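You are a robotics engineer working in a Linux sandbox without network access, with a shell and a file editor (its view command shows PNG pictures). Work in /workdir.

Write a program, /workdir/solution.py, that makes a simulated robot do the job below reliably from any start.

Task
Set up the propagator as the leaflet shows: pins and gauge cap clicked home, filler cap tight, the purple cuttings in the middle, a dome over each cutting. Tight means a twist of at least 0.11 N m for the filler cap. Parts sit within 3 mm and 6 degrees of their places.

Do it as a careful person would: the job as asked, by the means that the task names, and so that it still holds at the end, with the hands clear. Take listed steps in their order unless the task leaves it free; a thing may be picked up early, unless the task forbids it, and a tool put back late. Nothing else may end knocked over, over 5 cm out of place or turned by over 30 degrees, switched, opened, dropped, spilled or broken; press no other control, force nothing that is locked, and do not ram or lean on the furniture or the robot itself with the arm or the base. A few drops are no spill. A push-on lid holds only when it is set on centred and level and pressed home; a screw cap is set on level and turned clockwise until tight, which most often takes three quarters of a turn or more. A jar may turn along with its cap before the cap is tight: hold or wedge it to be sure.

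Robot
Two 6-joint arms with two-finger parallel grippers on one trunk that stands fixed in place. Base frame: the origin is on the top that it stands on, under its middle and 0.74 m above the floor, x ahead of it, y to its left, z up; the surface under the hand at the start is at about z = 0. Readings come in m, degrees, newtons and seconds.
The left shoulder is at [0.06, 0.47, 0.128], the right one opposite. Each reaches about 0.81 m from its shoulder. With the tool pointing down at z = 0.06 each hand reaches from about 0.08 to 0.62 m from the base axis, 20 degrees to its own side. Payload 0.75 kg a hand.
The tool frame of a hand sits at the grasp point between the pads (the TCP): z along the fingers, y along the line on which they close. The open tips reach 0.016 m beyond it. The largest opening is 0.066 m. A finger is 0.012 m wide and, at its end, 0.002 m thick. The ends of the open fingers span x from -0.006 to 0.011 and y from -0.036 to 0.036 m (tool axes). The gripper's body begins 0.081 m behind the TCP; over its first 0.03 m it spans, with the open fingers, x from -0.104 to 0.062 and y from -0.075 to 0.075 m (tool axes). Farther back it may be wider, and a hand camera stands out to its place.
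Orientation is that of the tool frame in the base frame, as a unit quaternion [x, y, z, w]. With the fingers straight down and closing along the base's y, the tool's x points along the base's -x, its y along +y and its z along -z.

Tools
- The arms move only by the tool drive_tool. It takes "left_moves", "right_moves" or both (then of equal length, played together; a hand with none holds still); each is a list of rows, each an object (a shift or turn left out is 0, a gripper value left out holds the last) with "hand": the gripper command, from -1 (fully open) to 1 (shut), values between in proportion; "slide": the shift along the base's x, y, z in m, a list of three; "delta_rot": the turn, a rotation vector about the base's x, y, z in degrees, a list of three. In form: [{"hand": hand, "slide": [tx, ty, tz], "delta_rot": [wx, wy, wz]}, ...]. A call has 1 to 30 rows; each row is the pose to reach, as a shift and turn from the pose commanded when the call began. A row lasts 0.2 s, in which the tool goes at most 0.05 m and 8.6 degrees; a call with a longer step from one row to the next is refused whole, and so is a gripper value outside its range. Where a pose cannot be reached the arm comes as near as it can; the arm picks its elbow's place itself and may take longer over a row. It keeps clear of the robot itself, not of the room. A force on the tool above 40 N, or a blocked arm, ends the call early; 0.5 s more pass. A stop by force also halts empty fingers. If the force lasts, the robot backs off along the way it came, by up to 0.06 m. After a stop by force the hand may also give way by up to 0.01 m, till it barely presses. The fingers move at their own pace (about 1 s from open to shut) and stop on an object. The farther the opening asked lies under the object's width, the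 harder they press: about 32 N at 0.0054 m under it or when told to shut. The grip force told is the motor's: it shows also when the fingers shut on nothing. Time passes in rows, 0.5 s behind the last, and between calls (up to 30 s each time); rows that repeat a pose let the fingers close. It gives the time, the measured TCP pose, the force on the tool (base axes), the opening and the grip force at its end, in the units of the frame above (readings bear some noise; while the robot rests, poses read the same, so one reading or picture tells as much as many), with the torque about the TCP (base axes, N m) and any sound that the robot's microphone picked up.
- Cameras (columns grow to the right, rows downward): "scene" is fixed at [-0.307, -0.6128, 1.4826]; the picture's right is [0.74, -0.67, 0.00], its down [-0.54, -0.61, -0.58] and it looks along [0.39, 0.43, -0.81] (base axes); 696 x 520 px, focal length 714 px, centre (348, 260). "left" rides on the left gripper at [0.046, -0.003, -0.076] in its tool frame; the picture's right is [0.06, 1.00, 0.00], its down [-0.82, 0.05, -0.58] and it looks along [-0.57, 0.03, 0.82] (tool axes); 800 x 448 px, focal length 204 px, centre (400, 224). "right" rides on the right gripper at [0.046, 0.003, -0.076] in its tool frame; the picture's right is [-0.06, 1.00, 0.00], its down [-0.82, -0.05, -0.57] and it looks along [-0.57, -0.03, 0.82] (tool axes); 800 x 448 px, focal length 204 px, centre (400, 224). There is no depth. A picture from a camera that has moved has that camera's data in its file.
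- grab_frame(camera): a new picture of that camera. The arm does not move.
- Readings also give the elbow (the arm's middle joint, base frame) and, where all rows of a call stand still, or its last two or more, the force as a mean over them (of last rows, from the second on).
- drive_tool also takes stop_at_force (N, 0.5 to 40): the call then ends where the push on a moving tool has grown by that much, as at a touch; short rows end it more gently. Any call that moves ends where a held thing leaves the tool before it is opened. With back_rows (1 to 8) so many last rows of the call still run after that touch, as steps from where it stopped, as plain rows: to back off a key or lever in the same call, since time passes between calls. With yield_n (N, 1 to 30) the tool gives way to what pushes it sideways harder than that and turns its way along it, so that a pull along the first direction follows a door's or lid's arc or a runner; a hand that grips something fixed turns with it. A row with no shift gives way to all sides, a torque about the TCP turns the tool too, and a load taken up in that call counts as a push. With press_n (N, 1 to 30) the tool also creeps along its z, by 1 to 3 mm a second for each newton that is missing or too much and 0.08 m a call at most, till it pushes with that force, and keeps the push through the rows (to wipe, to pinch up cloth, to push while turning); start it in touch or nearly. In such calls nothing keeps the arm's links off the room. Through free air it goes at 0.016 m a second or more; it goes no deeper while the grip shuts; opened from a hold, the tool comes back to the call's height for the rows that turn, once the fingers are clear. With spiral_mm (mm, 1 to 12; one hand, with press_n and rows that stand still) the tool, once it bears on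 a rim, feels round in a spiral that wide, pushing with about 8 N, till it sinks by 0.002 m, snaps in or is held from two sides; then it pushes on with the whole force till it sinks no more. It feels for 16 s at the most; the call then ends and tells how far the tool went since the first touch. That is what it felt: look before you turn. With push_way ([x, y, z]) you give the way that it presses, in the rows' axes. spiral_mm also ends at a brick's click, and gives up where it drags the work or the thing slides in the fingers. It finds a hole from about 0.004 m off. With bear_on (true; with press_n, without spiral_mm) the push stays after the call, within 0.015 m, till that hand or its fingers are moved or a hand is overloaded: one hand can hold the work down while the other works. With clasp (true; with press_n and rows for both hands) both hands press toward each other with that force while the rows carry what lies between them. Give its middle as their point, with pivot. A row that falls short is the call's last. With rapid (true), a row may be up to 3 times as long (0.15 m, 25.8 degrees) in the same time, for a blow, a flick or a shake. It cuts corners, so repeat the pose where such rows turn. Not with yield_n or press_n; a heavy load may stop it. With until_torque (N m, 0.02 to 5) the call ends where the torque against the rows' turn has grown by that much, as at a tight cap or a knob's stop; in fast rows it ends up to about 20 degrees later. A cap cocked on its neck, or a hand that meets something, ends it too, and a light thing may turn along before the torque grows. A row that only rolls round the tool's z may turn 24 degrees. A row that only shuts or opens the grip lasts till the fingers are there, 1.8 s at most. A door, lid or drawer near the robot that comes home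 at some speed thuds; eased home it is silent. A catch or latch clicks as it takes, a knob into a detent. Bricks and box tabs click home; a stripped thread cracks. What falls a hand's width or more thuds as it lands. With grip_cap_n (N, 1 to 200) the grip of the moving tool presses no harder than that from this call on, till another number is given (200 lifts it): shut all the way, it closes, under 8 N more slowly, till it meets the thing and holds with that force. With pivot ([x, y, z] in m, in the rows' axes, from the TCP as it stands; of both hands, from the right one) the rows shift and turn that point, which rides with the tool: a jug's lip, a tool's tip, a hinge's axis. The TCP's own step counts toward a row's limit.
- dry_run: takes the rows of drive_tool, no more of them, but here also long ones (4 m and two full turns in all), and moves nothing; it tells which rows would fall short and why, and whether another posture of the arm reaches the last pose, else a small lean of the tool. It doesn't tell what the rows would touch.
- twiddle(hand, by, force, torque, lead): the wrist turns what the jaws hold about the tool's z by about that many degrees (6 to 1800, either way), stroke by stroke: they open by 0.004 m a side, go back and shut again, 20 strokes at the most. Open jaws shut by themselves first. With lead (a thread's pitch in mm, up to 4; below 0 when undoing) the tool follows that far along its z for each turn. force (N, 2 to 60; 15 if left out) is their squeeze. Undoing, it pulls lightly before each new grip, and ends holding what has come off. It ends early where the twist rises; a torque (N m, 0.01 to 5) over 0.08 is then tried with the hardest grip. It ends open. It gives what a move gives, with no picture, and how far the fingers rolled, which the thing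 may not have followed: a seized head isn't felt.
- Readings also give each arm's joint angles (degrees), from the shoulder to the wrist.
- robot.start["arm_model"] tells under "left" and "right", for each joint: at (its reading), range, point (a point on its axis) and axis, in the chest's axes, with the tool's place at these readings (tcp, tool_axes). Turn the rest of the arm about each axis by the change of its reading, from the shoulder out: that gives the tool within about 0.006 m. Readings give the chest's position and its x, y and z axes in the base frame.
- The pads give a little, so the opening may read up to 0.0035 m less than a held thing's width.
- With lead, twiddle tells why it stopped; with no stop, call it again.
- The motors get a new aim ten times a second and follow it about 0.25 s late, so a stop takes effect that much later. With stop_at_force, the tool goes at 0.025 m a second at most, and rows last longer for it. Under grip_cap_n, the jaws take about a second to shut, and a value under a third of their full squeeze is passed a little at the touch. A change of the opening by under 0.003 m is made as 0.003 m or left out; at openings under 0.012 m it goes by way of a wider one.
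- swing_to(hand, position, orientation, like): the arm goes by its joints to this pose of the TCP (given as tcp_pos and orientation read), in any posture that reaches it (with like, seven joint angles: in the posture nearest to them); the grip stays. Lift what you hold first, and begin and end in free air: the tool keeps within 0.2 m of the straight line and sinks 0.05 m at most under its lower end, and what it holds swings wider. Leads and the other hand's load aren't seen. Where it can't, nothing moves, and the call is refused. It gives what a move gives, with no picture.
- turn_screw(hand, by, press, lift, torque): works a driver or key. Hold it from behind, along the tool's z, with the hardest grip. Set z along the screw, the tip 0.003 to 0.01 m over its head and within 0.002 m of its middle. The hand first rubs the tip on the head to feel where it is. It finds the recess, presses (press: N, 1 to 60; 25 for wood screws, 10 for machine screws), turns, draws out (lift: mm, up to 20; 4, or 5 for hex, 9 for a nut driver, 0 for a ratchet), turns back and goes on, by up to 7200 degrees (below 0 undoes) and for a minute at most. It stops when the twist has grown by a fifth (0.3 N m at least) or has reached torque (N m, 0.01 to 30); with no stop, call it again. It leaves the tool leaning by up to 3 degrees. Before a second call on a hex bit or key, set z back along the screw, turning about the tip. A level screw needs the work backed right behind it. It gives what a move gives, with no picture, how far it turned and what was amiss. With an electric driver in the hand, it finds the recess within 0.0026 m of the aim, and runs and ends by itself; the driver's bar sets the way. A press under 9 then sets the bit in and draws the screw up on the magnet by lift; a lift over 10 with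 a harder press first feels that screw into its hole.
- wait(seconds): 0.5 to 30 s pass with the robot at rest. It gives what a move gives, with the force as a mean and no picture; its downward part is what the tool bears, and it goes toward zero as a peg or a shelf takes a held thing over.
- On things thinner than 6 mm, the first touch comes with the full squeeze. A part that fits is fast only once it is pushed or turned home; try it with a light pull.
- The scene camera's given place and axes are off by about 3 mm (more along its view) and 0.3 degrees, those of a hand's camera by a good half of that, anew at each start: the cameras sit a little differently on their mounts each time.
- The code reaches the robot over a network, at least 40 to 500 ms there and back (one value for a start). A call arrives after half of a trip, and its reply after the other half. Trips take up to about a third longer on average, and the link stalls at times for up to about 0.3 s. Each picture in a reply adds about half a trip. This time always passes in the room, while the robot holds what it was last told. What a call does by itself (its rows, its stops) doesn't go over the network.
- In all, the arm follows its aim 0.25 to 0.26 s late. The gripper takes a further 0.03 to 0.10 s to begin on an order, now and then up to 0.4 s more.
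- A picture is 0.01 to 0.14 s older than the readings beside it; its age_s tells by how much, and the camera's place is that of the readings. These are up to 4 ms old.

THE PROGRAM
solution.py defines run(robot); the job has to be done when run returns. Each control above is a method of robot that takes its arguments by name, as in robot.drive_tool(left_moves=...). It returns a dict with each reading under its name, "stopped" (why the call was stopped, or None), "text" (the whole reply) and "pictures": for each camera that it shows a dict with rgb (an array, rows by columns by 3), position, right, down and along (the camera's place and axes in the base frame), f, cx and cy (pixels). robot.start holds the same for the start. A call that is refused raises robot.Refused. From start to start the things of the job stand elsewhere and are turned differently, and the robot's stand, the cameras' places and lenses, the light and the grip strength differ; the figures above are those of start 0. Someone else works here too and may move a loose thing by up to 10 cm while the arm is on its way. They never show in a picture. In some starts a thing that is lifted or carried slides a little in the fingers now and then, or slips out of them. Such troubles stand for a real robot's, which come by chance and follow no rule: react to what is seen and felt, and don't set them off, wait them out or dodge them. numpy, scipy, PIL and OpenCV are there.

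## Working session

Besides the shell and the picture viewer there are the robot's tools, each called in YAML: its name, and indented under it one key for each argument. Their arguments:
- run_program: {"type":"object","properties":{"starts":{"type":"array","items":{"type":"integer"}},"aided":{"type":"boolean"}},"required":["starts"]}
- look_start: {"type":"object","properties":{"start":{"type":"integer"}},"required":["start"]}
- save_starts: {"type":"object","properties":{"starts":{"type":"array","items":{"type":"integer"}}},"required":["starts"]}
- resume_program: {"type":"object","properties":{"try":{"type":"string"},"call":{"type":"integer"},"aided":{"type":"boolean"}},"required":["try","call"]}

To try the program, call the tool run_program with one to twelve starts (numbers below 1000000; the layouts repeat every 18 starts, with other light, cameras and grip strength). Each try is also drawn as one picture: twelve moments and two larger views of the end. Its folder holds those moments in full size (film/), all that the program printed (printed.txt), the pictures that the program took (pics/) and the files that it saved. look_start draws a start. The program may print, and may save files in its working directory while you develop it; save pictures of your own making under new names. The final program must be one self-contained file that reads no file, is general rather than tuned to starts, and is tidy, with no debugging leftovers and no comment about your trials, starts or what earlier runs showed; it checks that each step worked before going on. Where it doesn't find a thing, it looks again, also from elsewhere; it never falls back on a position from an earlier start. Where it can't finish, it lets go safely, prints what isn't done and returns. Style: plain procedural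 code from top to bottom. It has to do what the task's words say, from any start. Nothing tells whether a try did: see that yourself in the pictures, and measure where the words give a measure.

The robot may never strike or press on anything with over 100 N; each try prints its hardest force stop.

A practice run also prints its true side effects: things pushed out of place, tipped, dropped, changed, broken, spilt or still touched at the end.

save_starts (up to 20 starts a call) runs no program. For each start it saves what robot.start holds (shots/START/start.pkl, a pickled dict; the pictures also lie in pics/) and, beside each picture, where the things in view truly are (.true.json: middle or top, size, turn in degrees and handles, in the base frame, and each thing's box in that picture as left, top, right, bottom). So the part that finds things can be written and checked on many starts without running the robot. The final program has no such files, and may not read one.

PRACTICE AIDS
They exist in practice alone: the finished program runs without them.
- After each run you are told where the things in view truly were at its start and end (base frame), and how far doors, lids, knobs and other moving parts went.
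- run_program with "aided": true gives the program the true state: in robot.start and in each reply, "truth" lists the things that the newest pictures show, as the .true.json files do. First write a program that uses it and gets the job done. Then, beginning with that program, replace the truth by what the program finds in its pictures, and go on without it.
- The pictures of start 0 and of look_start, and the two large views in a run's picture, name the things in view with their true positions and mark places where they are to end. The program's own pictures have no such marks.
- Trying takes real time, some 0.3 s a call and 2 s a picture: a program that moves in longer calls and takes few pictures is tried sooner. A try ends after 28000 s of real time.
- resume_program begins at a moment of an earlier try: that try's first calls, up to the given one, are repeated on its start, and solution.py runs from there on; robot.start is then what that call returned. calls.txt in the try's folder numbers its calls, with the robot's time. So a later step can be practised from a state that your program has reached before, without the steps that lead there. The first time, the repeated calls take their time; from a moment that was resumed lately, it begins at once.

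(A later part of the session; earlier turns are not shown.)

View /workdir/v/m0.png

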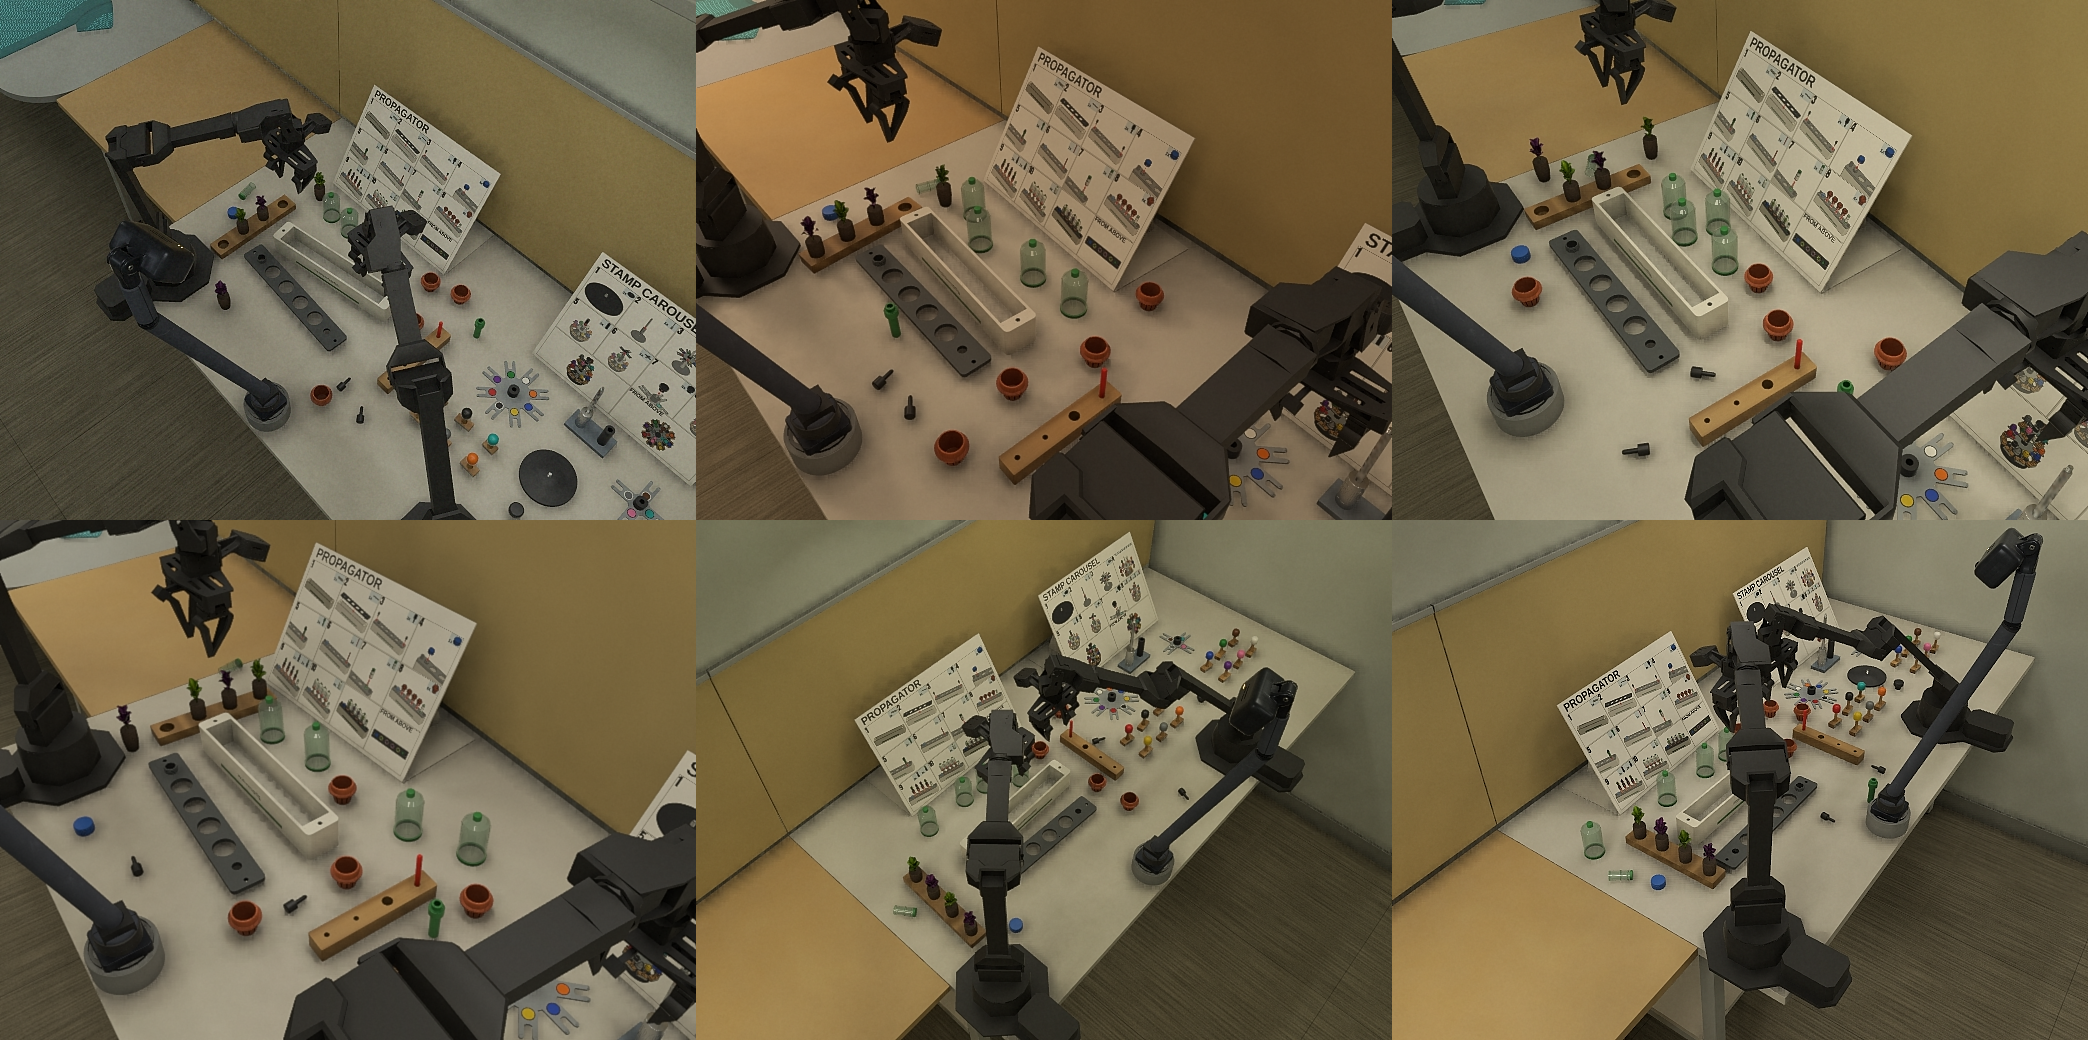

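View /workdir/v/a.png

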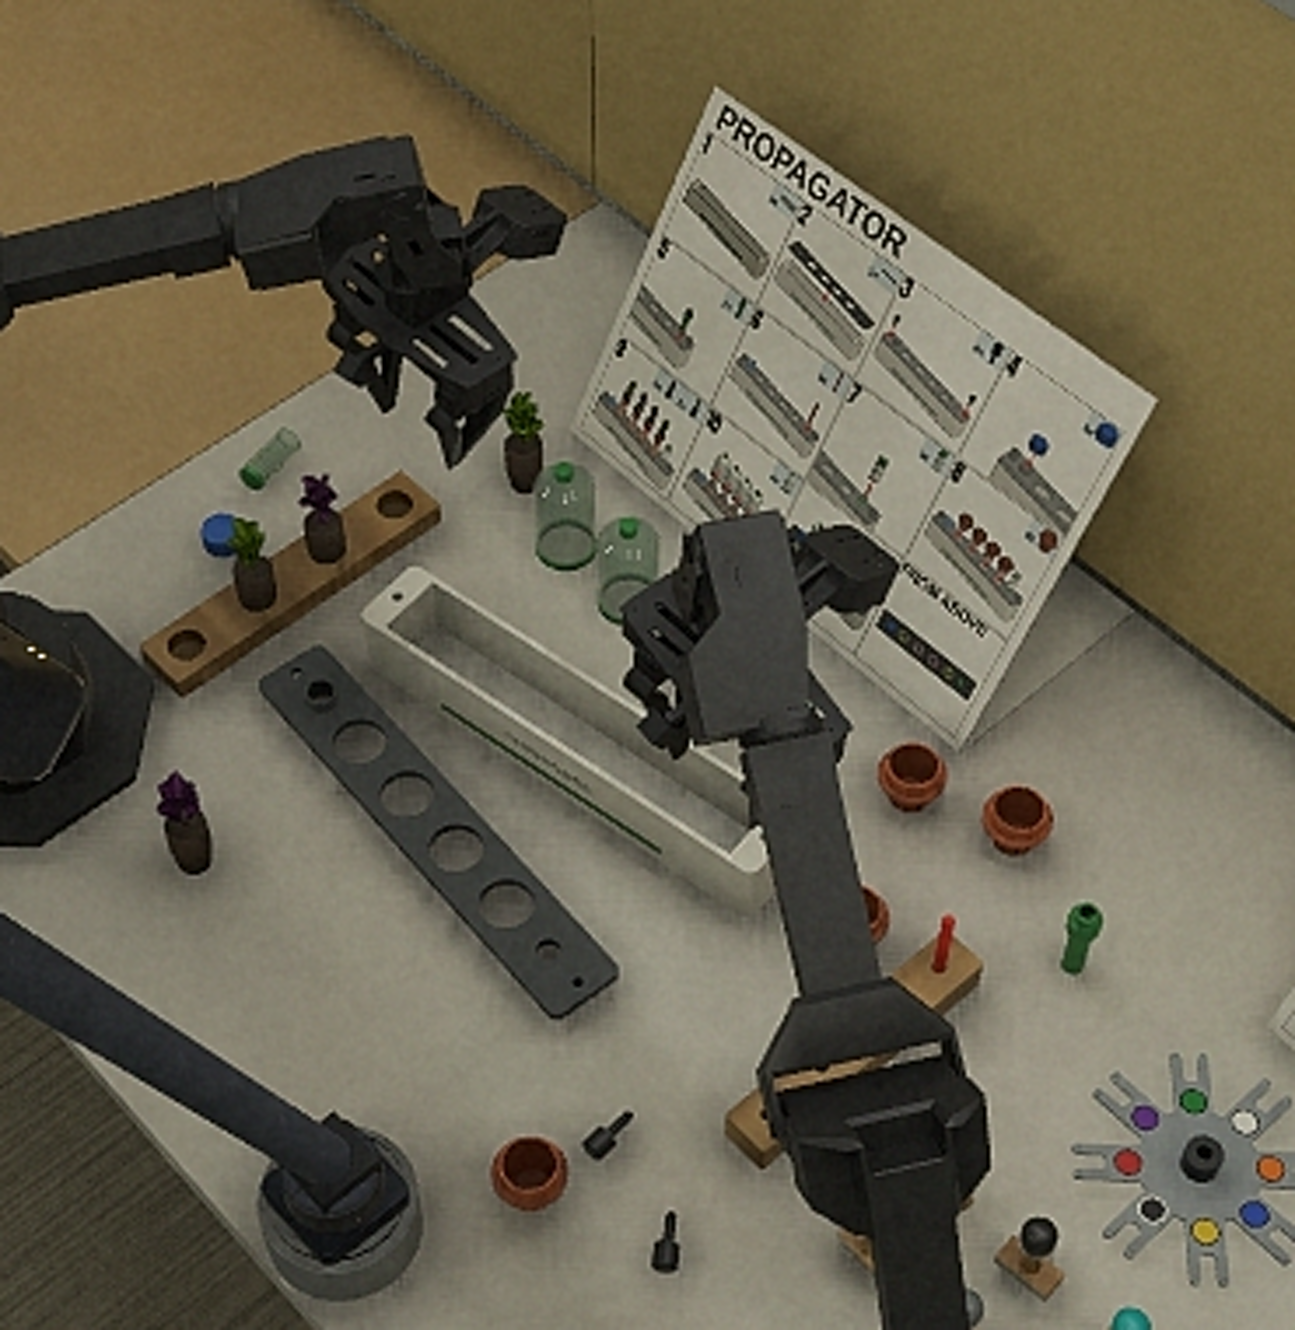

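View /workdir/v/m1.png

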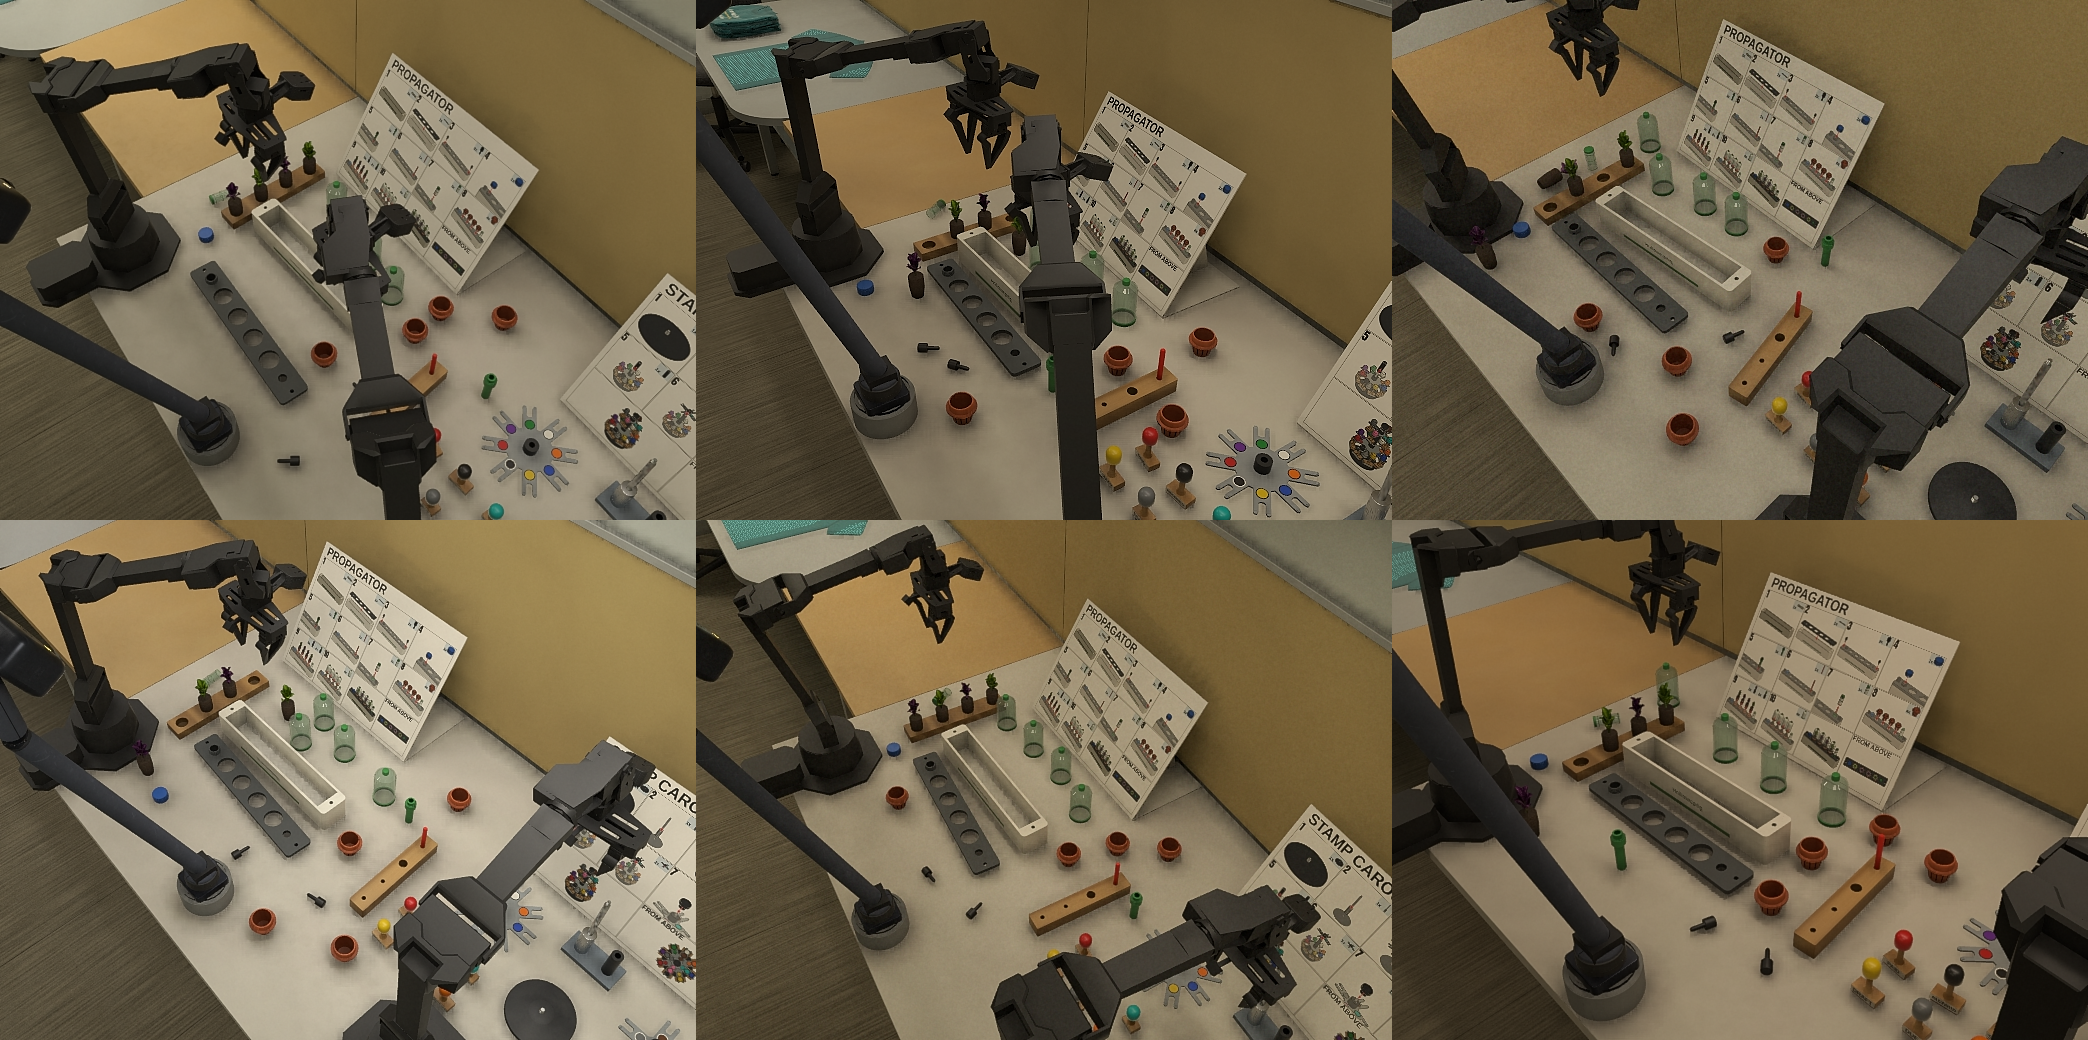

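View /workdir/v/m2.png

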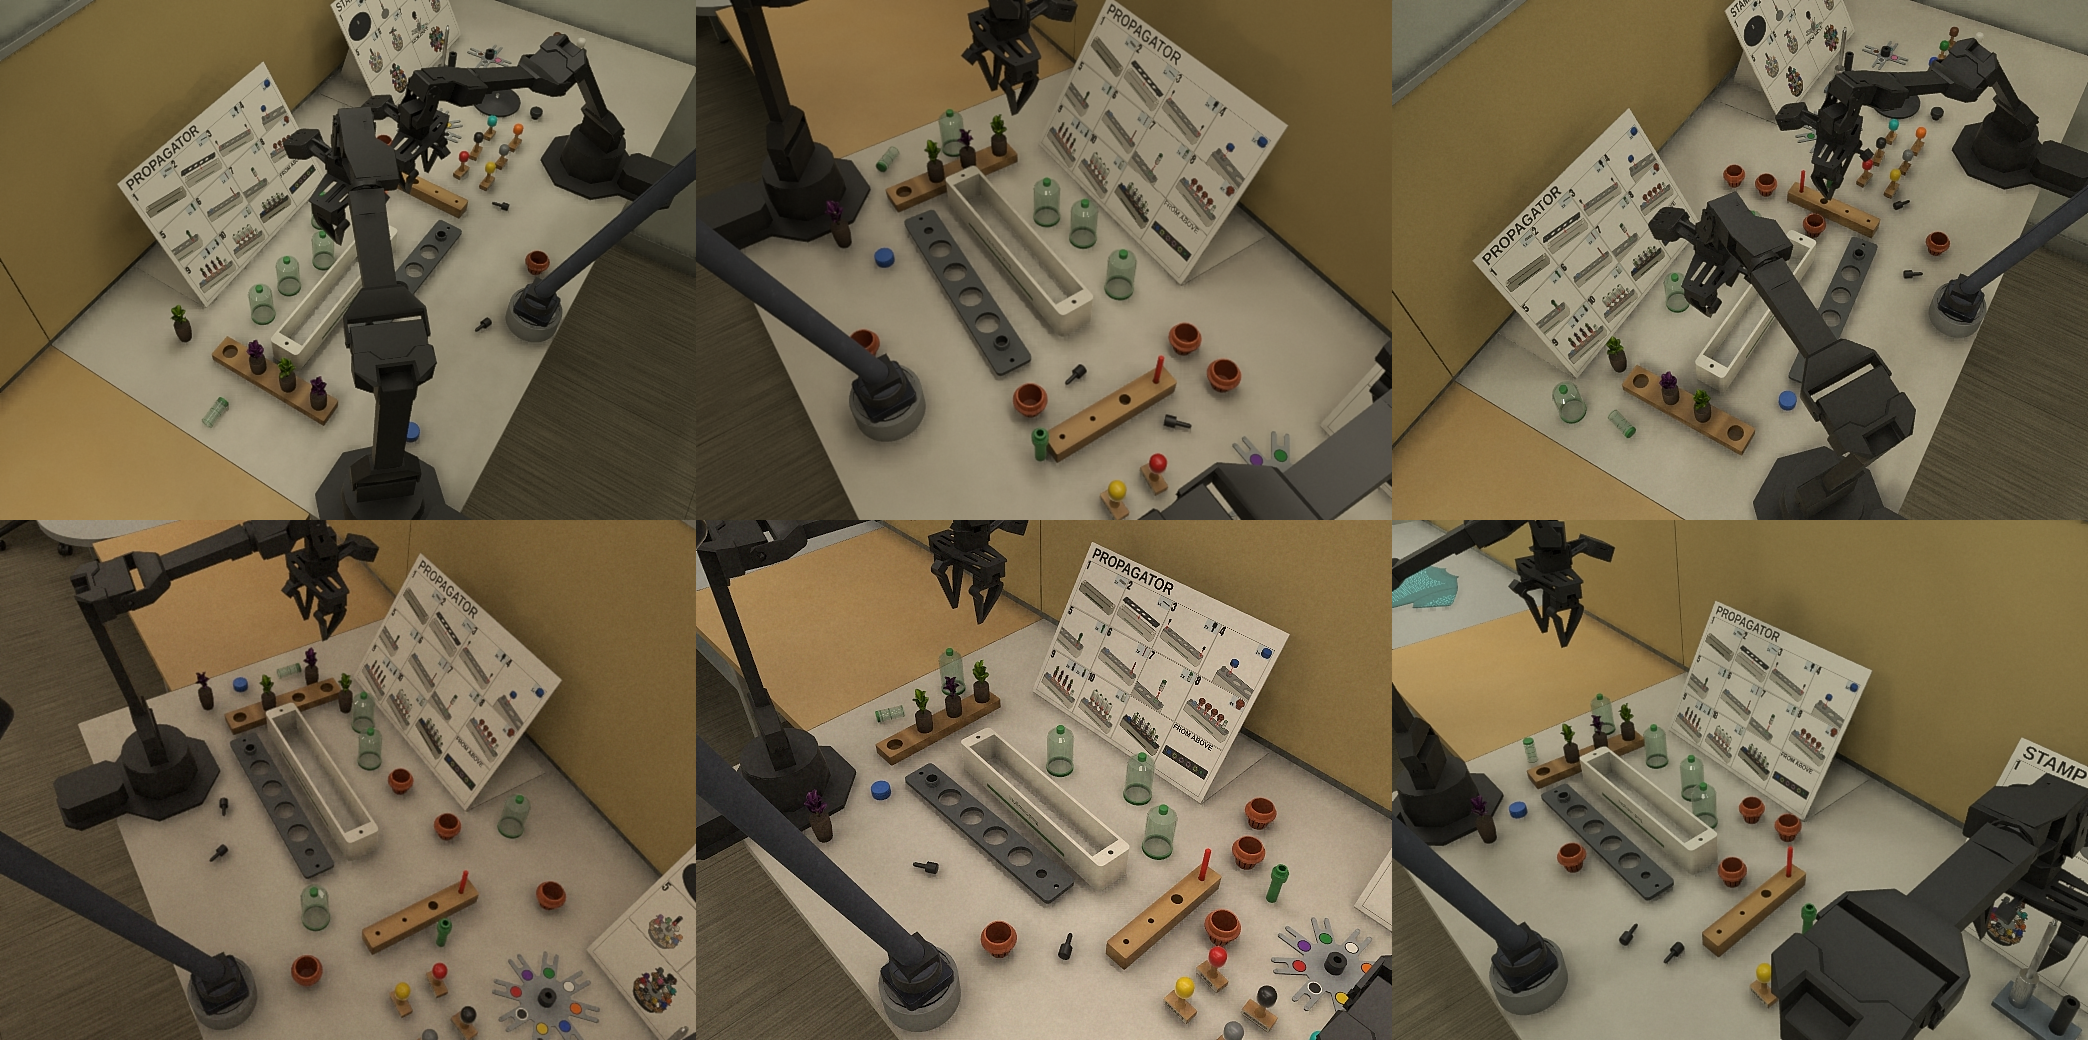

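```bash
cd /workdir; python3 -c "
import json,pickle,numpy as np
for s in range(18):
    T={}
    for c in ['scene','left','right']:
        for t in json.load(open(f'shots/{s}/pics/000_{c}.true.json'))['things']:
            T[(t['name'],tuple(t['centre']))]=t
    d=pickle.load(open(f'shots/{s}/start.pkl','rb'))
    p=d['pictures']['scene']
    print('---',s,'scene',p['position'],p['f'],p['rgb'].shape,'hand f',d['pictures']['left']['f'],d['pictures']['right']['f'],'L',d['left_tcp_pos'],'R',d['right_tcp_pos'],d['arm_model']['left']['point'][0],d['arm_model']['right']['point'][0],d['chest position'])
    if s<4:
      for k in sorted(T): t=T[k]; print('  ',t['name'],t['centre'],t['size'],t['yaw'],t['tilt'],t['foot_top_z'])
    else:
      for k in sorted(T):
        t=T[k]
        if t['name'] not in ('wick pot','plant dome','green cutting','purple cutting','gauge float'): print('  ',t['name'],t['centre'],t['yaw'],t['tilt'],end=';')
      print()
"
```

```text
--- 0 scene [-0.307  -0.6128  1.4826] 714.3 (520, 696, 3) hand f 203.6 203.6 L [0.3335, 0.2969, 0.2708] R [0.2889, -0.0276, 0.2613] [0.06, 0.47, -0.048] [0.06, -0.47, -0.048] [0.0001, 0.0, 0.128]
   gauge float [0.403, -0.132, 0.048] [0.009, 0.009, 0.087] 90.0 0 [0.004, 0.091]
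   gauge tube [0.483, -0.184, 0.036] [0.023, 0.022, 0.072] 71.0 0 [0.0, 0.072]
   green cutting [0.261, 0.43, 0.055] [0.031, 0.031, 0.099] 91.0 0 [0.005, 0.104]
   green cutting [0.491, 0.393, 0.05] [0.031, 0.031, 0.099] -45.0 0 [0.0, 0.099]
   plant dome [0.457, 0.074, 0.046] [0.048, 0.048, 0.092] -59.0 0 [0.0, 0.092]
   plant dome [0.468, 0.164, 0.046] [0.048, 0.048, 0.092] 0.0 0 [0.0, 0.092]
   plant dome [0.473, 0.252, 0.046] [0.048, 0.048, 0.092] 100.0 0 [0.0, 0.092]
   plant dome [0.473, 0.324, 0.046] [0.048, 0.048, 0.092] 101.0 0 [0.0, 0.092]
   propagator deck [0.232, 0.192, 0.013] [0.356, 0.058, 0.026] -93.0 0 [0.0, 0.027]
   propagator trough [0.347, 0.169, 0.03] [0.356, 0.062, 0.06] -81.0 0 [0.0, 0.06]
   purple cutting [0.093, 0.285, 0.05] [0.031, 0.031, 0.099] 18.0 0 [0.0, 0.099]
   purple cutting [0.327, 0.431, 0.055] [0.031, 0.031, 0.099] -109.0 0 [0.005, 0.104]
   wick pot [0.104, -0.061, 0.02] [0.049, 0.049, 0.04] 175.0 0 [0.0, 0.04]
   wick pot [0.389, -0.066, 0.02] [0.049, 0.049, 0.04] 69.0 0 [0.0, 0.04]
   wick pot [0.502, -0.012, 0.02] [0.049, 0.049, 0.04] 94.0 0 [0.0, 0.04]
   wick pot [0.529, -0.087, 0.02] [0.049, 0.049, 0.04] -14.0 0 [0.0, 0.04]
--- 1 scene [-0.0935 -0.5914  0.8428] 656.0 (520, 696, 3) hand f 203.6 203.6 L [0.2766, 0.2216, 0.3261] R [0.3961, -0.4702, 0.2048] [0.06, 0.47, -0.048] [0.06, -0.47, -0.048] [0.0002, 0.0001, 0.1281]
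   gauge float [0.346, -0.211, 0.048] [0.009, 0.009, 0.087] 89.0 0 [0.004, 0.091]
   gauge tube [0.184, 0.114, 0.036] [0.023, 0.022, 0.072] 111.0 0 [0.0, 0.072]
   green cutting [0.236, 0.37, 0.055] [0.031, 0.031, 0.099] 94.0 0 [0.005, 0.104]
   green cutting [0.448, 0.355, 0.05] [0.031, 0.031, 0.099] -76.0 0 [0.0, 0.099]
   plant dome [0.427, 0.206, 0.046] [0.048, 0.048, 0.092] 85.0 0 [0.0, 0.092]
   plant dome [0.446, 0.069, 0.046] [0.048, 0.048, 0.092] 24.0 0 [0.0, 0.092]
   plant dome [0.451, -0.034, 0.046] [0.048, 0.048, 0.092] 76.0 0 [0.0, 0.092]
   plant dome [0.473, 0.286, 0.046] [0.048, 0.048, 0.092] -129.0 0 [0.0, 0.092]
   propagator deck [0.246, 0.14, 0.013] [0.356, 0.058, 0.026] -91.0 0 [0.0, 0.027]
   propagator trough [0.339, 0.131, 0.03] [0.356, 0.062, 0.06] -93.0 0 [0.0, 0.06]
   purple cutting [0.17, 0.366, 0.055] [0.031, 0.031, 0.099] 174.0 0 [0.005, 0.104]
   purple cutting [0.302, 0.375, 0.055] [0.031, 0.031, 0.099] -106.0 0 [0.005, 0.104]
   wick pot [0.127, -0.136, 0.02] [0.049, 0.049, 0.04] 147.0 0 [0.0, 0.04]
   wick pot [0.26, -0.105, 0.02] [0.049, 0.049, 0.04] -178.0 0 [0.0, 0.04]
   wick pot [0.399, -0.141, 0.02] [0.049, 0.049, 0.04] 96.0 0 [0.0, 0.04]
   wick pot [0.556, -0.113, 0.02] [0.049, 0.049, 0.04] 27.0 0 [0.0, 0.04]
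--- 2 scene [-0.0501 -0.6106  0.8326] 655.7 (520, 696, 3) hand f 203.6 203.6 L [0.3433, 0.3178, 0.2603] R [0.3963, -0.4696, 0.2552] [0.06, 0.47, -0.048] [0.06, -0.47, -0.048] [0.0002, -0.0001, 0.128]
   gauge float [0.353, -0.182, 0.048] [0.009, 0.009, 0.087] 90.0 0 [0.004, 0.091]
   gauge tube [0.369, -0.268, 0.036] [0.023, 0.022, 0.072] -88.0 0 [0.0, 0.072]
   green cutting [0.249, 0.382, 0.055] [0.031, 0.031, 0.099] 90.0 0 [0.005, 0.104]
   green cutting [0.451, 0.437, 0.05] [0.031, 0.031, 0.099] -125.0 0 [0.0, 0.099]
   plant dome [0.377, 0.181, 0.046] [0.048, 0.048, 0.092] 90.0 0 [0.0, 0.092]
   plant dome [0.397, 0.076, 0.046] [0.048, 0.048, 0.092] -3.0 0 [0.0, 0.092]
   plant dome [0.4, 0.253, 0.046] [0.048, 0.048, 0.092] 109.0 0 [0.0, 0.092]
   plant dome [0.443, 0.167, 0.046] [0.048, 0.048, 0.092] -8.0 0 [0.0, 0.092]
   propagator deck [0.193, 0.123, 0.013] [0.356, 0.058, 0.026] -88.0 0 [0.0, 0.027]
   propagator trough [0.295, 0.138, 0.03] [0.356, 0.062, 0.06] -89.0 0 [0.0, 0.06]
   purple cutting [0.233, 0.495, 0.05] [0.031, 0.031, 0.099] 146.0 0 [0.0, 0.099]
   purple cutting [0.315, 0.383, 0.055] [0.031, 0.031, 0.099] -110.0 0 [0.005, 0.104]
   wick pot [0.081, 0.196, 0.02] [0.049, 0.049, 0.04] -66.0 0 [0.0, 0.04]
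   wick pot [0.38, -0.1, 0.02] [0.049, 0.049, 0.04] 103.0 0 [0.0, 0.04]
   wick pot [0.416, 0.001, 0.02] [0.049, 0.049, 0.04] -47.0 0 [0.0, 0.04]
   wick pot [0.487, -0.242, 0.02] [0.049, 0.049, 0.04] 117.0 0 [0.0, 0.04]
--- 3 scene [-0.0676 -0.6438  0.8514] 711.1 (520, 696, 3) hand f 203.6 203.6 L [0.2705, 0.2291, 0.3143] R [0.3956, -0.4707, 0.2049] [0.06, 0.47, -0.048] [0.06, -0.47, -0.048] [-0.0001, 0.0, 0.1281]
   gauge float [0.403, -0.132, 0.048] [0.009, 0.009, 0.087] 90.0 0 [0.004, 0.091]
   gauge tube [0.379, -0.202, 0.036] [0.023, 0.022, 0.072] 8.0 0 [0.0, 0.072]
   green cutting [0.321, 0.443, 0.055] [0.031, 0.031, 0.099] 87.0 0 [0.005, 0.104]
   green cutting [0.453, 0.437, 0.055] [0.031, 0.031, 0.099] -33.0 0 [0.005, 0.104]
   plant dome [0.418, 0.329, 0.046] [0.048, 0.048, 0.092] -70.0 0 [0.0, 0.092]
   plant dome [0.447, 0.213, 0.046] [0.048, 0.048, 0.092] -177.0 0 [0.0, 0.092]
   plant dome [0.476, -0.018, 0.046] [0.048, 0.048, 0.092] -96.0 0 [0.0, 0.092]
   plant dome [0.527, -0.117, 0.046] [0.048, 0.048, 0.092] -99.0 0 [0.0, 0.092]
   propagator deck [0.207, 0.195, 0.013] [0.356, 0.058, 0.026] -92.0 0 [0.0, 0.027]
   propagator trough [0.329, 0.196, 0.03] [0.356, 0.062, 0.06] -87.0 0 [0.0, 0.06]
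   purple cutting [0.183, 0.446, 0.05] [0.031, 0.031, 0.099] 136.0 0 [0.0, 0.099]
   purple cutting [0.387, 0.44, 0.055] [0.031, 0.031, 0.099] -113.0 0 [0.005, 0.104]
   wick pot [0.164, -0.04, 0.02] [0.049, 0.049, 0.04] -133.0 0 [0.0, 0.04]
   wick pot [0.332, -0.051, 0.02] [0.049, 0.049, 0.04] -32.0 0 [0.0, 0.04]
   wick pot [0.431, 0.107, 0.02] [0.049, 0.049, 0.04] -37.0 0 [0.0, 0.04]
   wick pot [0.457, -0.203, 0.02] [0.049, 0.049, 0.04] 40.0 0 [0.0, 0.04]
--- 4 scene [-0.4077  0.8637  1.5296] 714.3 (520, 696, 3) hand f 203.6 203.6 L [0.3072, 0.1769, 0.261] R [0.3523, -0.0366, 0.2289] [0.06, 0.47, -0.048] [0.06, -0.47, -0.048] [-0.0, 0.0, 0.128]
   gauge tube [0.512, -0.003, 0.036] 83.0 0;   propagator deck [0.247, 0.132, 0.013] -93.0 0;   propagator trough [0.347, 0.113, 0.03] -90.0 0;
--- 5 scene [-0.4203  1.2237  1.1771] 714.3 (520, 696, 3) hand f 203.6 203.6 L [0.2801, 0.2179, 0.319] R [0.3521, -0.0411, 0.2291] [0.06, 0.47, -0.048] [0.06, -0.47, -0.048] [-0.0002, 0.0, 0.128]
   gauge tube [0.068, -0.049, 0.036] -168.0 0;   propagator deck [0.232, 0.157, 0.013] 89.0 0;   propagator trough [0.349, 0.14, 0.03] -93.0 0;
--- 6 scene [-0.0823 -0.5342  1.1348] 687.2 (520, 696, 3) hand f 203.6 203.6 L [0.2694, 0.2308, 0.3274] R [0.2888, -0.0263, 0.2284] [0.06, 0.47, -0.048] [0.06, -0.47, -0.048] [-0.0, -0.0001, 0.1278]
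   gauge tube [0.44, -0.218, 0.036] 164.0 0;   propagator deck [0.161, 0.152, 0.013] -90.0 0;   propagator trough [0.344, 0.189, 0.03] -86.0 0;
--- 7 scene [-0.1965 -0.7965  0.8686] 714.3 (520, 696, 3) hand f 203.6 203.6 L [0.2894, 0.205, 0.2982] R [0.2897, -0.0156, 0.2289] [0.06, 0.47, -0.048] [0.06, -0.47, -0.048] [0.0001, 0.0001, 0.128]
   gauge tube [0.255, -0.092, 0.036] 85.0 0;   propagator deck [0.238, 0.138, 0.013] -90.0 0;   propagator trough [0.322, 0.149, 0.03] -87.0 0;
--- 8 scene [-0.1768 -0.5811  0.8808] 619.2 (520, 696, 3) hand f 203.6 203.6 L [0.2989, 0.2933, 0.2956] R [0.3969, -0.4696, 0.2903] [0.06, 0.47, -0.048] [0.06, -0.47, -0.048] [-0.0002, -0.0, 0.1281]
   gauge tube [0.486, -0.12, 0.036] -8.0 0;   propagator deck [0.188, 0.138, 0.013] -90.0 0;   propagator trough [0.29, 0.099, 0.03] -85.0 0;
--- 9 scene [-0.2241 -0.661   1.2003] 714.3 (520, 696, 3) hand f 203.6 203.6 L [0.2952, 0.1967, 0.2973] R [0.3969, -0.4694, 0.292] [0.06, 0.47, -0.048] [0.06, -0.47, -0.048] [-0.0, 0.0001, 0.1279]
   gauge tube [0.397, -0.134, 0.036] 30.0 0;   propagator deck [0.195, 0.13, 0.013] -93.0 0;   propagator trough [0.283, 0.138, 0.03] -90.0 0;
--- 10 scene [-0.0918 -0.7694  1.1694] 714.3 (520, 696, 3) hand f 203.6 203.6 L [0.3346, 0.4489, 0.282] R [0.3962, -0.4704, 0.2038] [0.06, 0.47, -0.048] [0.06, -0.47, -0.048] [0.0, -0.0, 0.128]
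   gauge tube [0.423, -0.212, 0.036] 144.0 0;   propagator deck [0.235, 0.192, 0.013] -92.0 0;   propagator trough [0.33, 0.196, 0.03] -86.0 0;
--- 11 scene [-0.2705 -0.5364  0.7618] 714.3 (520, 696, 3) hand f 203.6 203.6 L [0.4267, 0.3932, 0.2307] R [0.3962, -0.4702, 0.2048] [0.06, 0.47, -0.048] [0.06, -0.47, -0.048] [0.0001, 0.0002, 0.1279]
   gauge tube [0.145, 0.169, 0.036] -156.0 0;   propagator deck [0.245, 0.187, 0.013] -89.0 0;   propagator trough [0.333, 0.198, 0.03] -89.0 0;
--- 12 scene [-0.115   0.848   1.1678] 714.3 (520, 696, 3) hand f 203.6 203.6 L [0.2786, 0.2197, 0.3269] R [0.2894, -0.0181, 0.2289] [0.06, 0.47, -0.048] [0.06, -0.47, -0.048] [0.0003, -0.0, 0.1279]
   gauge tube [0.412, -0.03, 0.036] -132.0 0;   propagator deck [0.249, 0.053, 0.013] 87.0 0;   propagator trough [0.344, 0.16, 0.03] -91.0 0;
--- 13 scene [-0.0863 -0.5342  0.9223] 714.3 (520, 696, 3) hand f 203.6 203.6 L [0.3455, 0.2364, 0.2658] R [0.3966, -0.4711, 0.2608] [0.06, 0.47, -0.048] [0.06, -0.47, -0.048] [-0.0001, -0.0, 0.1283]
   gauge tube [0.14, -0.177, 0.036] 165.0 0;   propagator deck [0.193, 0.133, 0.013] 87.0 0;   propagator trough [0.299, 0.146, 0.03] -89.0 0;
--- 14 scene [-0.0126  0.8436  1.1833] 714.3 (520, 696, 3) hand f 203.6 203.6 L [0.3287, 0.3316, 0.2574] R [0.2902, -0.0038, 0.2312] [0.06, 0.47, -0.048] [0.06, -0.47, -0.048] [-0.0, 0.0002, 0.128]
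   deck pin [0.106, -0.047, 0.009] 32.0 91;   gauge tube [0.359, -0.186, 0.036] -53.0 0;   propagator deck [0.206, 0.105, 0.013] 96.0 0;   propagator trough [0.331, 0.189, 0.03] -91.0 0;
--- 15 scene [-0.0273 -0.4479  1.0331] 684.8 (520, 696, 3) hand f 203.6 203.6 L [0.3854, 0.4313, 0.2792] R [0.3955, -0.4698, 0.2048] [0.06, 0.47, -0.048] [0.06, -0.47, -0.048] [-0.0002, 0.0001, 0.128]
   gauge tube [0.343, -0.081, 0.036] -59.0 0;   propagator deck [0.23, 0.302, 0.013] -90.0 0;   propagator trough [0.316, 0.303, 0.03] -90.0 0;
--- 16 scene [-0.2061 -0.4649  0.8507] 714.3 (520, 696, 3) hand f 203.6 203.6 L [0.3977, 0.3831, 0.254] R [0.3958, -0.4699, 0.2047] [0.06, 0.47, -0.048] [0.06, -0.47, -0.048] [-0.0, 0.0001, 0.1281]
   gauge tube [0.468, -0.214, 0.036] -172.0 0;   propagator deck [0.241, 0.172, 0.013] -89.0 0;   propagator trough [0.329, 0.139, 0.03] -93.0 0;
--- 17 scene [-0.1413 -0.5966  0.7914] 632.3 (520, 696, 3) hand f 203.6 203.6 L [0.2817, 0.31, 0.3531] R [0.3962, -0.4698, 0.2046] [0.06, 0.47, -0.048] [0.06, -0.47, -0.048] [0.0002, -0.0001, 0.128]
   gauge tube [0.352, -0.209, 0.036] 98.0 0;   propagator deck [0.238, 0.188, 0.013] -90.0 0;   propagator trough [0.333, 0.188, 0.03] -90.0 0;
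```

```bash
cd /workdir; mkdir -p dev; cat > dev/base0.py <<'EOF'
import numpy as np, pickle, time
from scipy.spatial.transform import Rotation as Rot
LOG=[]
def call(robot,name,**kw):
    t=time.time()
    r=getattr(robot,name)(**kw)
    LOG.append((name,kw,{k:v for k,v in r.items()}))
    return r
def dump():
    import cv2
    for n,kw,r in LOG:
        for c,p in r.get('pictures',{}).items():
            if isinstance(p['rgb'],np.ndarray): p['rgb']=cv2.imencode('.png',p['rgb'][:,:,::-1])[1].tobytes()
    pickle.dump(LOG,open('log.pkl','wb'))
def ori(yaw,pitch=0.0):
    # yaw: direction in which the camera looks, pitch: fingers lean toward that direction
    return Rot.from_euler('z',yaw,degrees=True)*Rot.from_euler('y',180-pitch,degrees=True)
CMD={}
def init(robot):
    for h in ('left','right'):
        CMD[h]=[np.array(robot.start[h+'_tcp_pos']),Rot.from_quat(robot.start[h+'_orientation'])]
def move(robot,h,p,R=None,hand=None,step=0.03,**kw):
    p0,R0=CMD[h]; p=np.array(p,float); R=R0 if R is None else R
    rv=(R*R0.inv()).as_rotvec(degrees=True)
    n=int(max(1,np.ceil(np.linalg.norm(p-p0)/step),np.ceil(np.linalg.norm(rv)/8)))
    rows=[dict(slide=list(map(float,(p-p0)*i/n)),delta_rot=list(map(float,rv*i/n))) for i in range(1,n+1)]
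    if hand is not None:
        for r in rows: r['hand']=hand
    if n<30: rows.append(dict(rows[-1]))
    r=call(robot,'drive_tool',**{h+'_moves':rows},**kw)
    CMD[h]=[p,R]
    q=Rot.from_quat(r[h+'_orientation'])
    print('move',h,p.round(4),'err mm',((np.array(r[h+'_tcp_pos'])-p)*1000).round(1),'deg',(q*R.inv()).as_rotvec(degrees=True).round(1),'F',r[h+'_wrist_force'],r['stopped'],list(r['pictures']))
    return r
EOF
cat dev/base0.py > solution.py; cat >> solution.py <<'EOF'
def run(robot):
    init(robot)
    r=move(robot,'right',[0.35,-0.35,0.28])
    print(r['text'])
    print(r.get('truth'))
    r=move(robot,'left',[0.42,0.2,0.25],ori(0,20))
    print(r['text'])
    for p in ([0.52,0.28,0.22],[0.52,0.12,0.22],[0.50,0.12,0.15],[0.50,0.2,0.15],[0.50,0.28,0.15]):
        r=move(robot,'left',p,ori(0,25))
        if 'left' not in r['pictures']: call(robot,'grab_frame',camera='left')
    r=call(robot,'grab_frame',camera='scene')
    print(r['text'])
    r=call(robot,'dry_run',left_moves=[dict(slide=[0.3,0,0])])
    print(r)
    dump()
EOF
```

```text
(no output)
```

run_program:
  starts: [0]
  aided: true

```text
start 0: the program ran to its end; ended at 17 s after 14 calls; force stops 0; side effects: none; picture: runs/002_start0/film.png
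truly, at the start (base frame, m): propagator trough middle [0.347, 0.169, 0.03], turned -81.0 degrees; propagator deck middle [0.232, 0.192, 0.013], turned -93.0 degrees; wick pot middle [0.104, -0.061, 0.02], turned 175.0 degrees; green cutting middle [0.261, 0.43, 0.055], turned 91.0 degrees; plant dome middle [0.473, 0.252, 0.046], turned 100.0 degrees; wick pot middle [0.529, -0.087, 0.02], turned -14.0 degrees; purple cutting middle [0.093, 0.285, 0.05], turned 18.0 degrees; plant dome middle [0.473, 0.324, 0.046], turned 101.0 degrees; wick pot middle [0.389, -0.066, 0.02], turned 69.0 degrees; purple cutting middle [0.327, 0.431, 0.055], turned -109.0 degrees; plant dome middle [0.468, 0.164, 0.046], turned 0.0 degrees; wick pot middle [0.502, -0.012, 0.02], turned 94.0 degrees; green cutting middle [0.491, 0.393, 0.05], turned -45.0 degrees; plant dome middle [0.457, 0.074, 0.046], turned -59.0 degrees; gauge tube middle [0.483, -0.184, 0.036], turned 71.0 degrees; gauge float middle [0.403, -0.132, 0.048], turned 90.0 degrees
truly, at the end (base frame, m): propagator trough middle [0.347, 0.169, 0.03], turned -81.0 degrees; propagator deck middle [0.232, 0.192, 0.013], turned -93.0 degrees; wick pot middle [0.104, -0.061, 0.02], turned 175.0 degrees; green cutting middle [0.261, 0.43, 0.055], turned 91.0 degrees; plant dome middle [0.473, 0.252, 0.046], turned 100.0 degrees; wick pot middle [0.529, -0.087, 0.02], turned -14.0 degrees; purple cutting middle [0.093, 0.285, 0.05], turned 18.0 degrees; plant dome middle [0.473, 0.324, 0.046], turned 101.0 degrees; wick pot middle [0.389, -0.066, 0.02], turned 69.0 degrees; purple cutting middle [0.327, 0.431, 0.055], turned -109.0 degrees; plant dome middle [0.468, 0.164, 0.046], turned 0.0 degrees; wick pot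 middle [0.502, -0.012, 0.02], turned 94.0 degrees; green cutting middle [0.491, 0.393, 0.05], turned -45.0 degrees; plant dome middle [0.457, 0.074, 0.046], turned -59.0 degrees; gauge tube middle [0.483, -0.184, 0.036], turned 71.0 degrees; gauge float middle [0.403, -0.132, 0.048], turned 90.0 degrees
rees; no clear posture reaches the last pose from here)', 'left hand would fall short': 'row 1 (row 1: the arm is stretched; short by 0.115 m and 0.0 degrees; no clear posture reaches the last pose from here)', 'truth': [{'name': 'propagator trough', 'centre': [0.347, 0.169, 0.03], 'size': [0.356, 0.062, 0.06], 'yaw': -81.0, 'tilt': 0, 'foot_top_z': [0.0, 0.06]}, {'name': 'propagator deck', 'centre': [0.232, 0.192, 0.013], 'size': [0.356, 0.058, 0.026], 'yaw': -93.0, 'tilt': 0, 'foot_top_z': [0.0, 0.027]}, {'name': 'wick pot', 'centre': [0.104, -0.061, 0.02], 'size': [0.049, 0.049, 0.04], 'yaw': 175.0, 'tilt': 0, 'foot_top_z': [0.0, 0.04]}, {'name': 'green cutting', 'centre': [0.261, 0.43, 0.055], 'size': [0.031, 0.031, 0.099], 'yaw': 91.0, 'tilt': 0, 'foot_top_z': [0.005, 0.104]}, {'name': 'plant dome', 'centre': [0.473, 0.252, 0.046], 'size': [0.048, 0.048, 0.092], 'yaw': 100.0, 'tilt': 0, 'foot_top_z': [0.0, 0.092]}, {'name': 'wick pot', 'centre': [0.529, -0.087, 0.02], 'size': [0.049, 0.049, 0.04], 'yaw': -14.0, 'tilt': 0, 'foot_top_z': [0.0, 0.04]}, {'name': 'purple cutting', 'centre': [0.093, 0.285, 0.05], 'size': [0.031, 0.031, 0.099], 'yaw': 18.0, 'tilt': 0, 'foot_top_z': [0.0, 0.099]}, {'name': 'plant dome', 'centre': [0.473, 0.324, 0.046], 'size': [0.048, 0.048, 0.092], 'yaw': 101.0, 'tilt': 0, 'foot_top_z': [0.0, 0.092]}, {'name': 'wick pot', 'centre': [0.389, -0.066, 0.02], 'size': [0.049, 0.049, 0.04], 'yaw': 69.0, 'tilt': 0, 'foot_top_z': [0.0, 0.04]}, {'name':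 'purple cutting', 'centre': [0.327, 0.431, 0.055], 'size': [0.031, 0.031, 0.099], 'yaw': -109.0, 'tilt': 0, 'foot_top_z': [0.005, 0.104]}, {'name': 'plant dome', 'centre': [0.468, 0.164, 0.046], 'size': [0.048, 0.048, 0.092], 'yaw': 0.0, 'tilt': 0, 'foot_top_z': [0.0, 0.092]}, {'name': 'wick pot', 'centre': [0.502, -0.012, 0.02], 'size': [0.049, 0.049, 0.04], 'yaw': 94.0, 'tilt': 0, 'foot_top_z': [0.0, 0.04]}, {'name': 'green cutting', 'centre': [0.491, 0.393, 0.05], 'size': [0.031, 0.031, 0.099], 'yaw': -45.0, 'tilt': 0, 'foot_top_z': [0.0, 0.099]}, {'name': 'plant dome', 'centre': [0.457, 0.074, 0.046], 'size': [0.048, 0.048, 0.092], 'yaw': -59.0, 'tilt': 0, 'foot_top_z': [0.0, 0.092]}, {'name': 'gauge tube', 'centre': [0.483, -0.184, 0.036], 'size': [0.023, 0.022, 0.072], 'yaw': 71.0, 'tilt': 0, 'foot_top_z': [0.0, 0.072]}, {'name': 'gauge float', 'centre': [0.403, -0.132, 0.048], 'size': [0.009, 0.009, 0.087], 'yaw': 90.0, 'tilt': 0, 'foot_top_z': [0.004, 0.091]}], 'pictures': {}}
```

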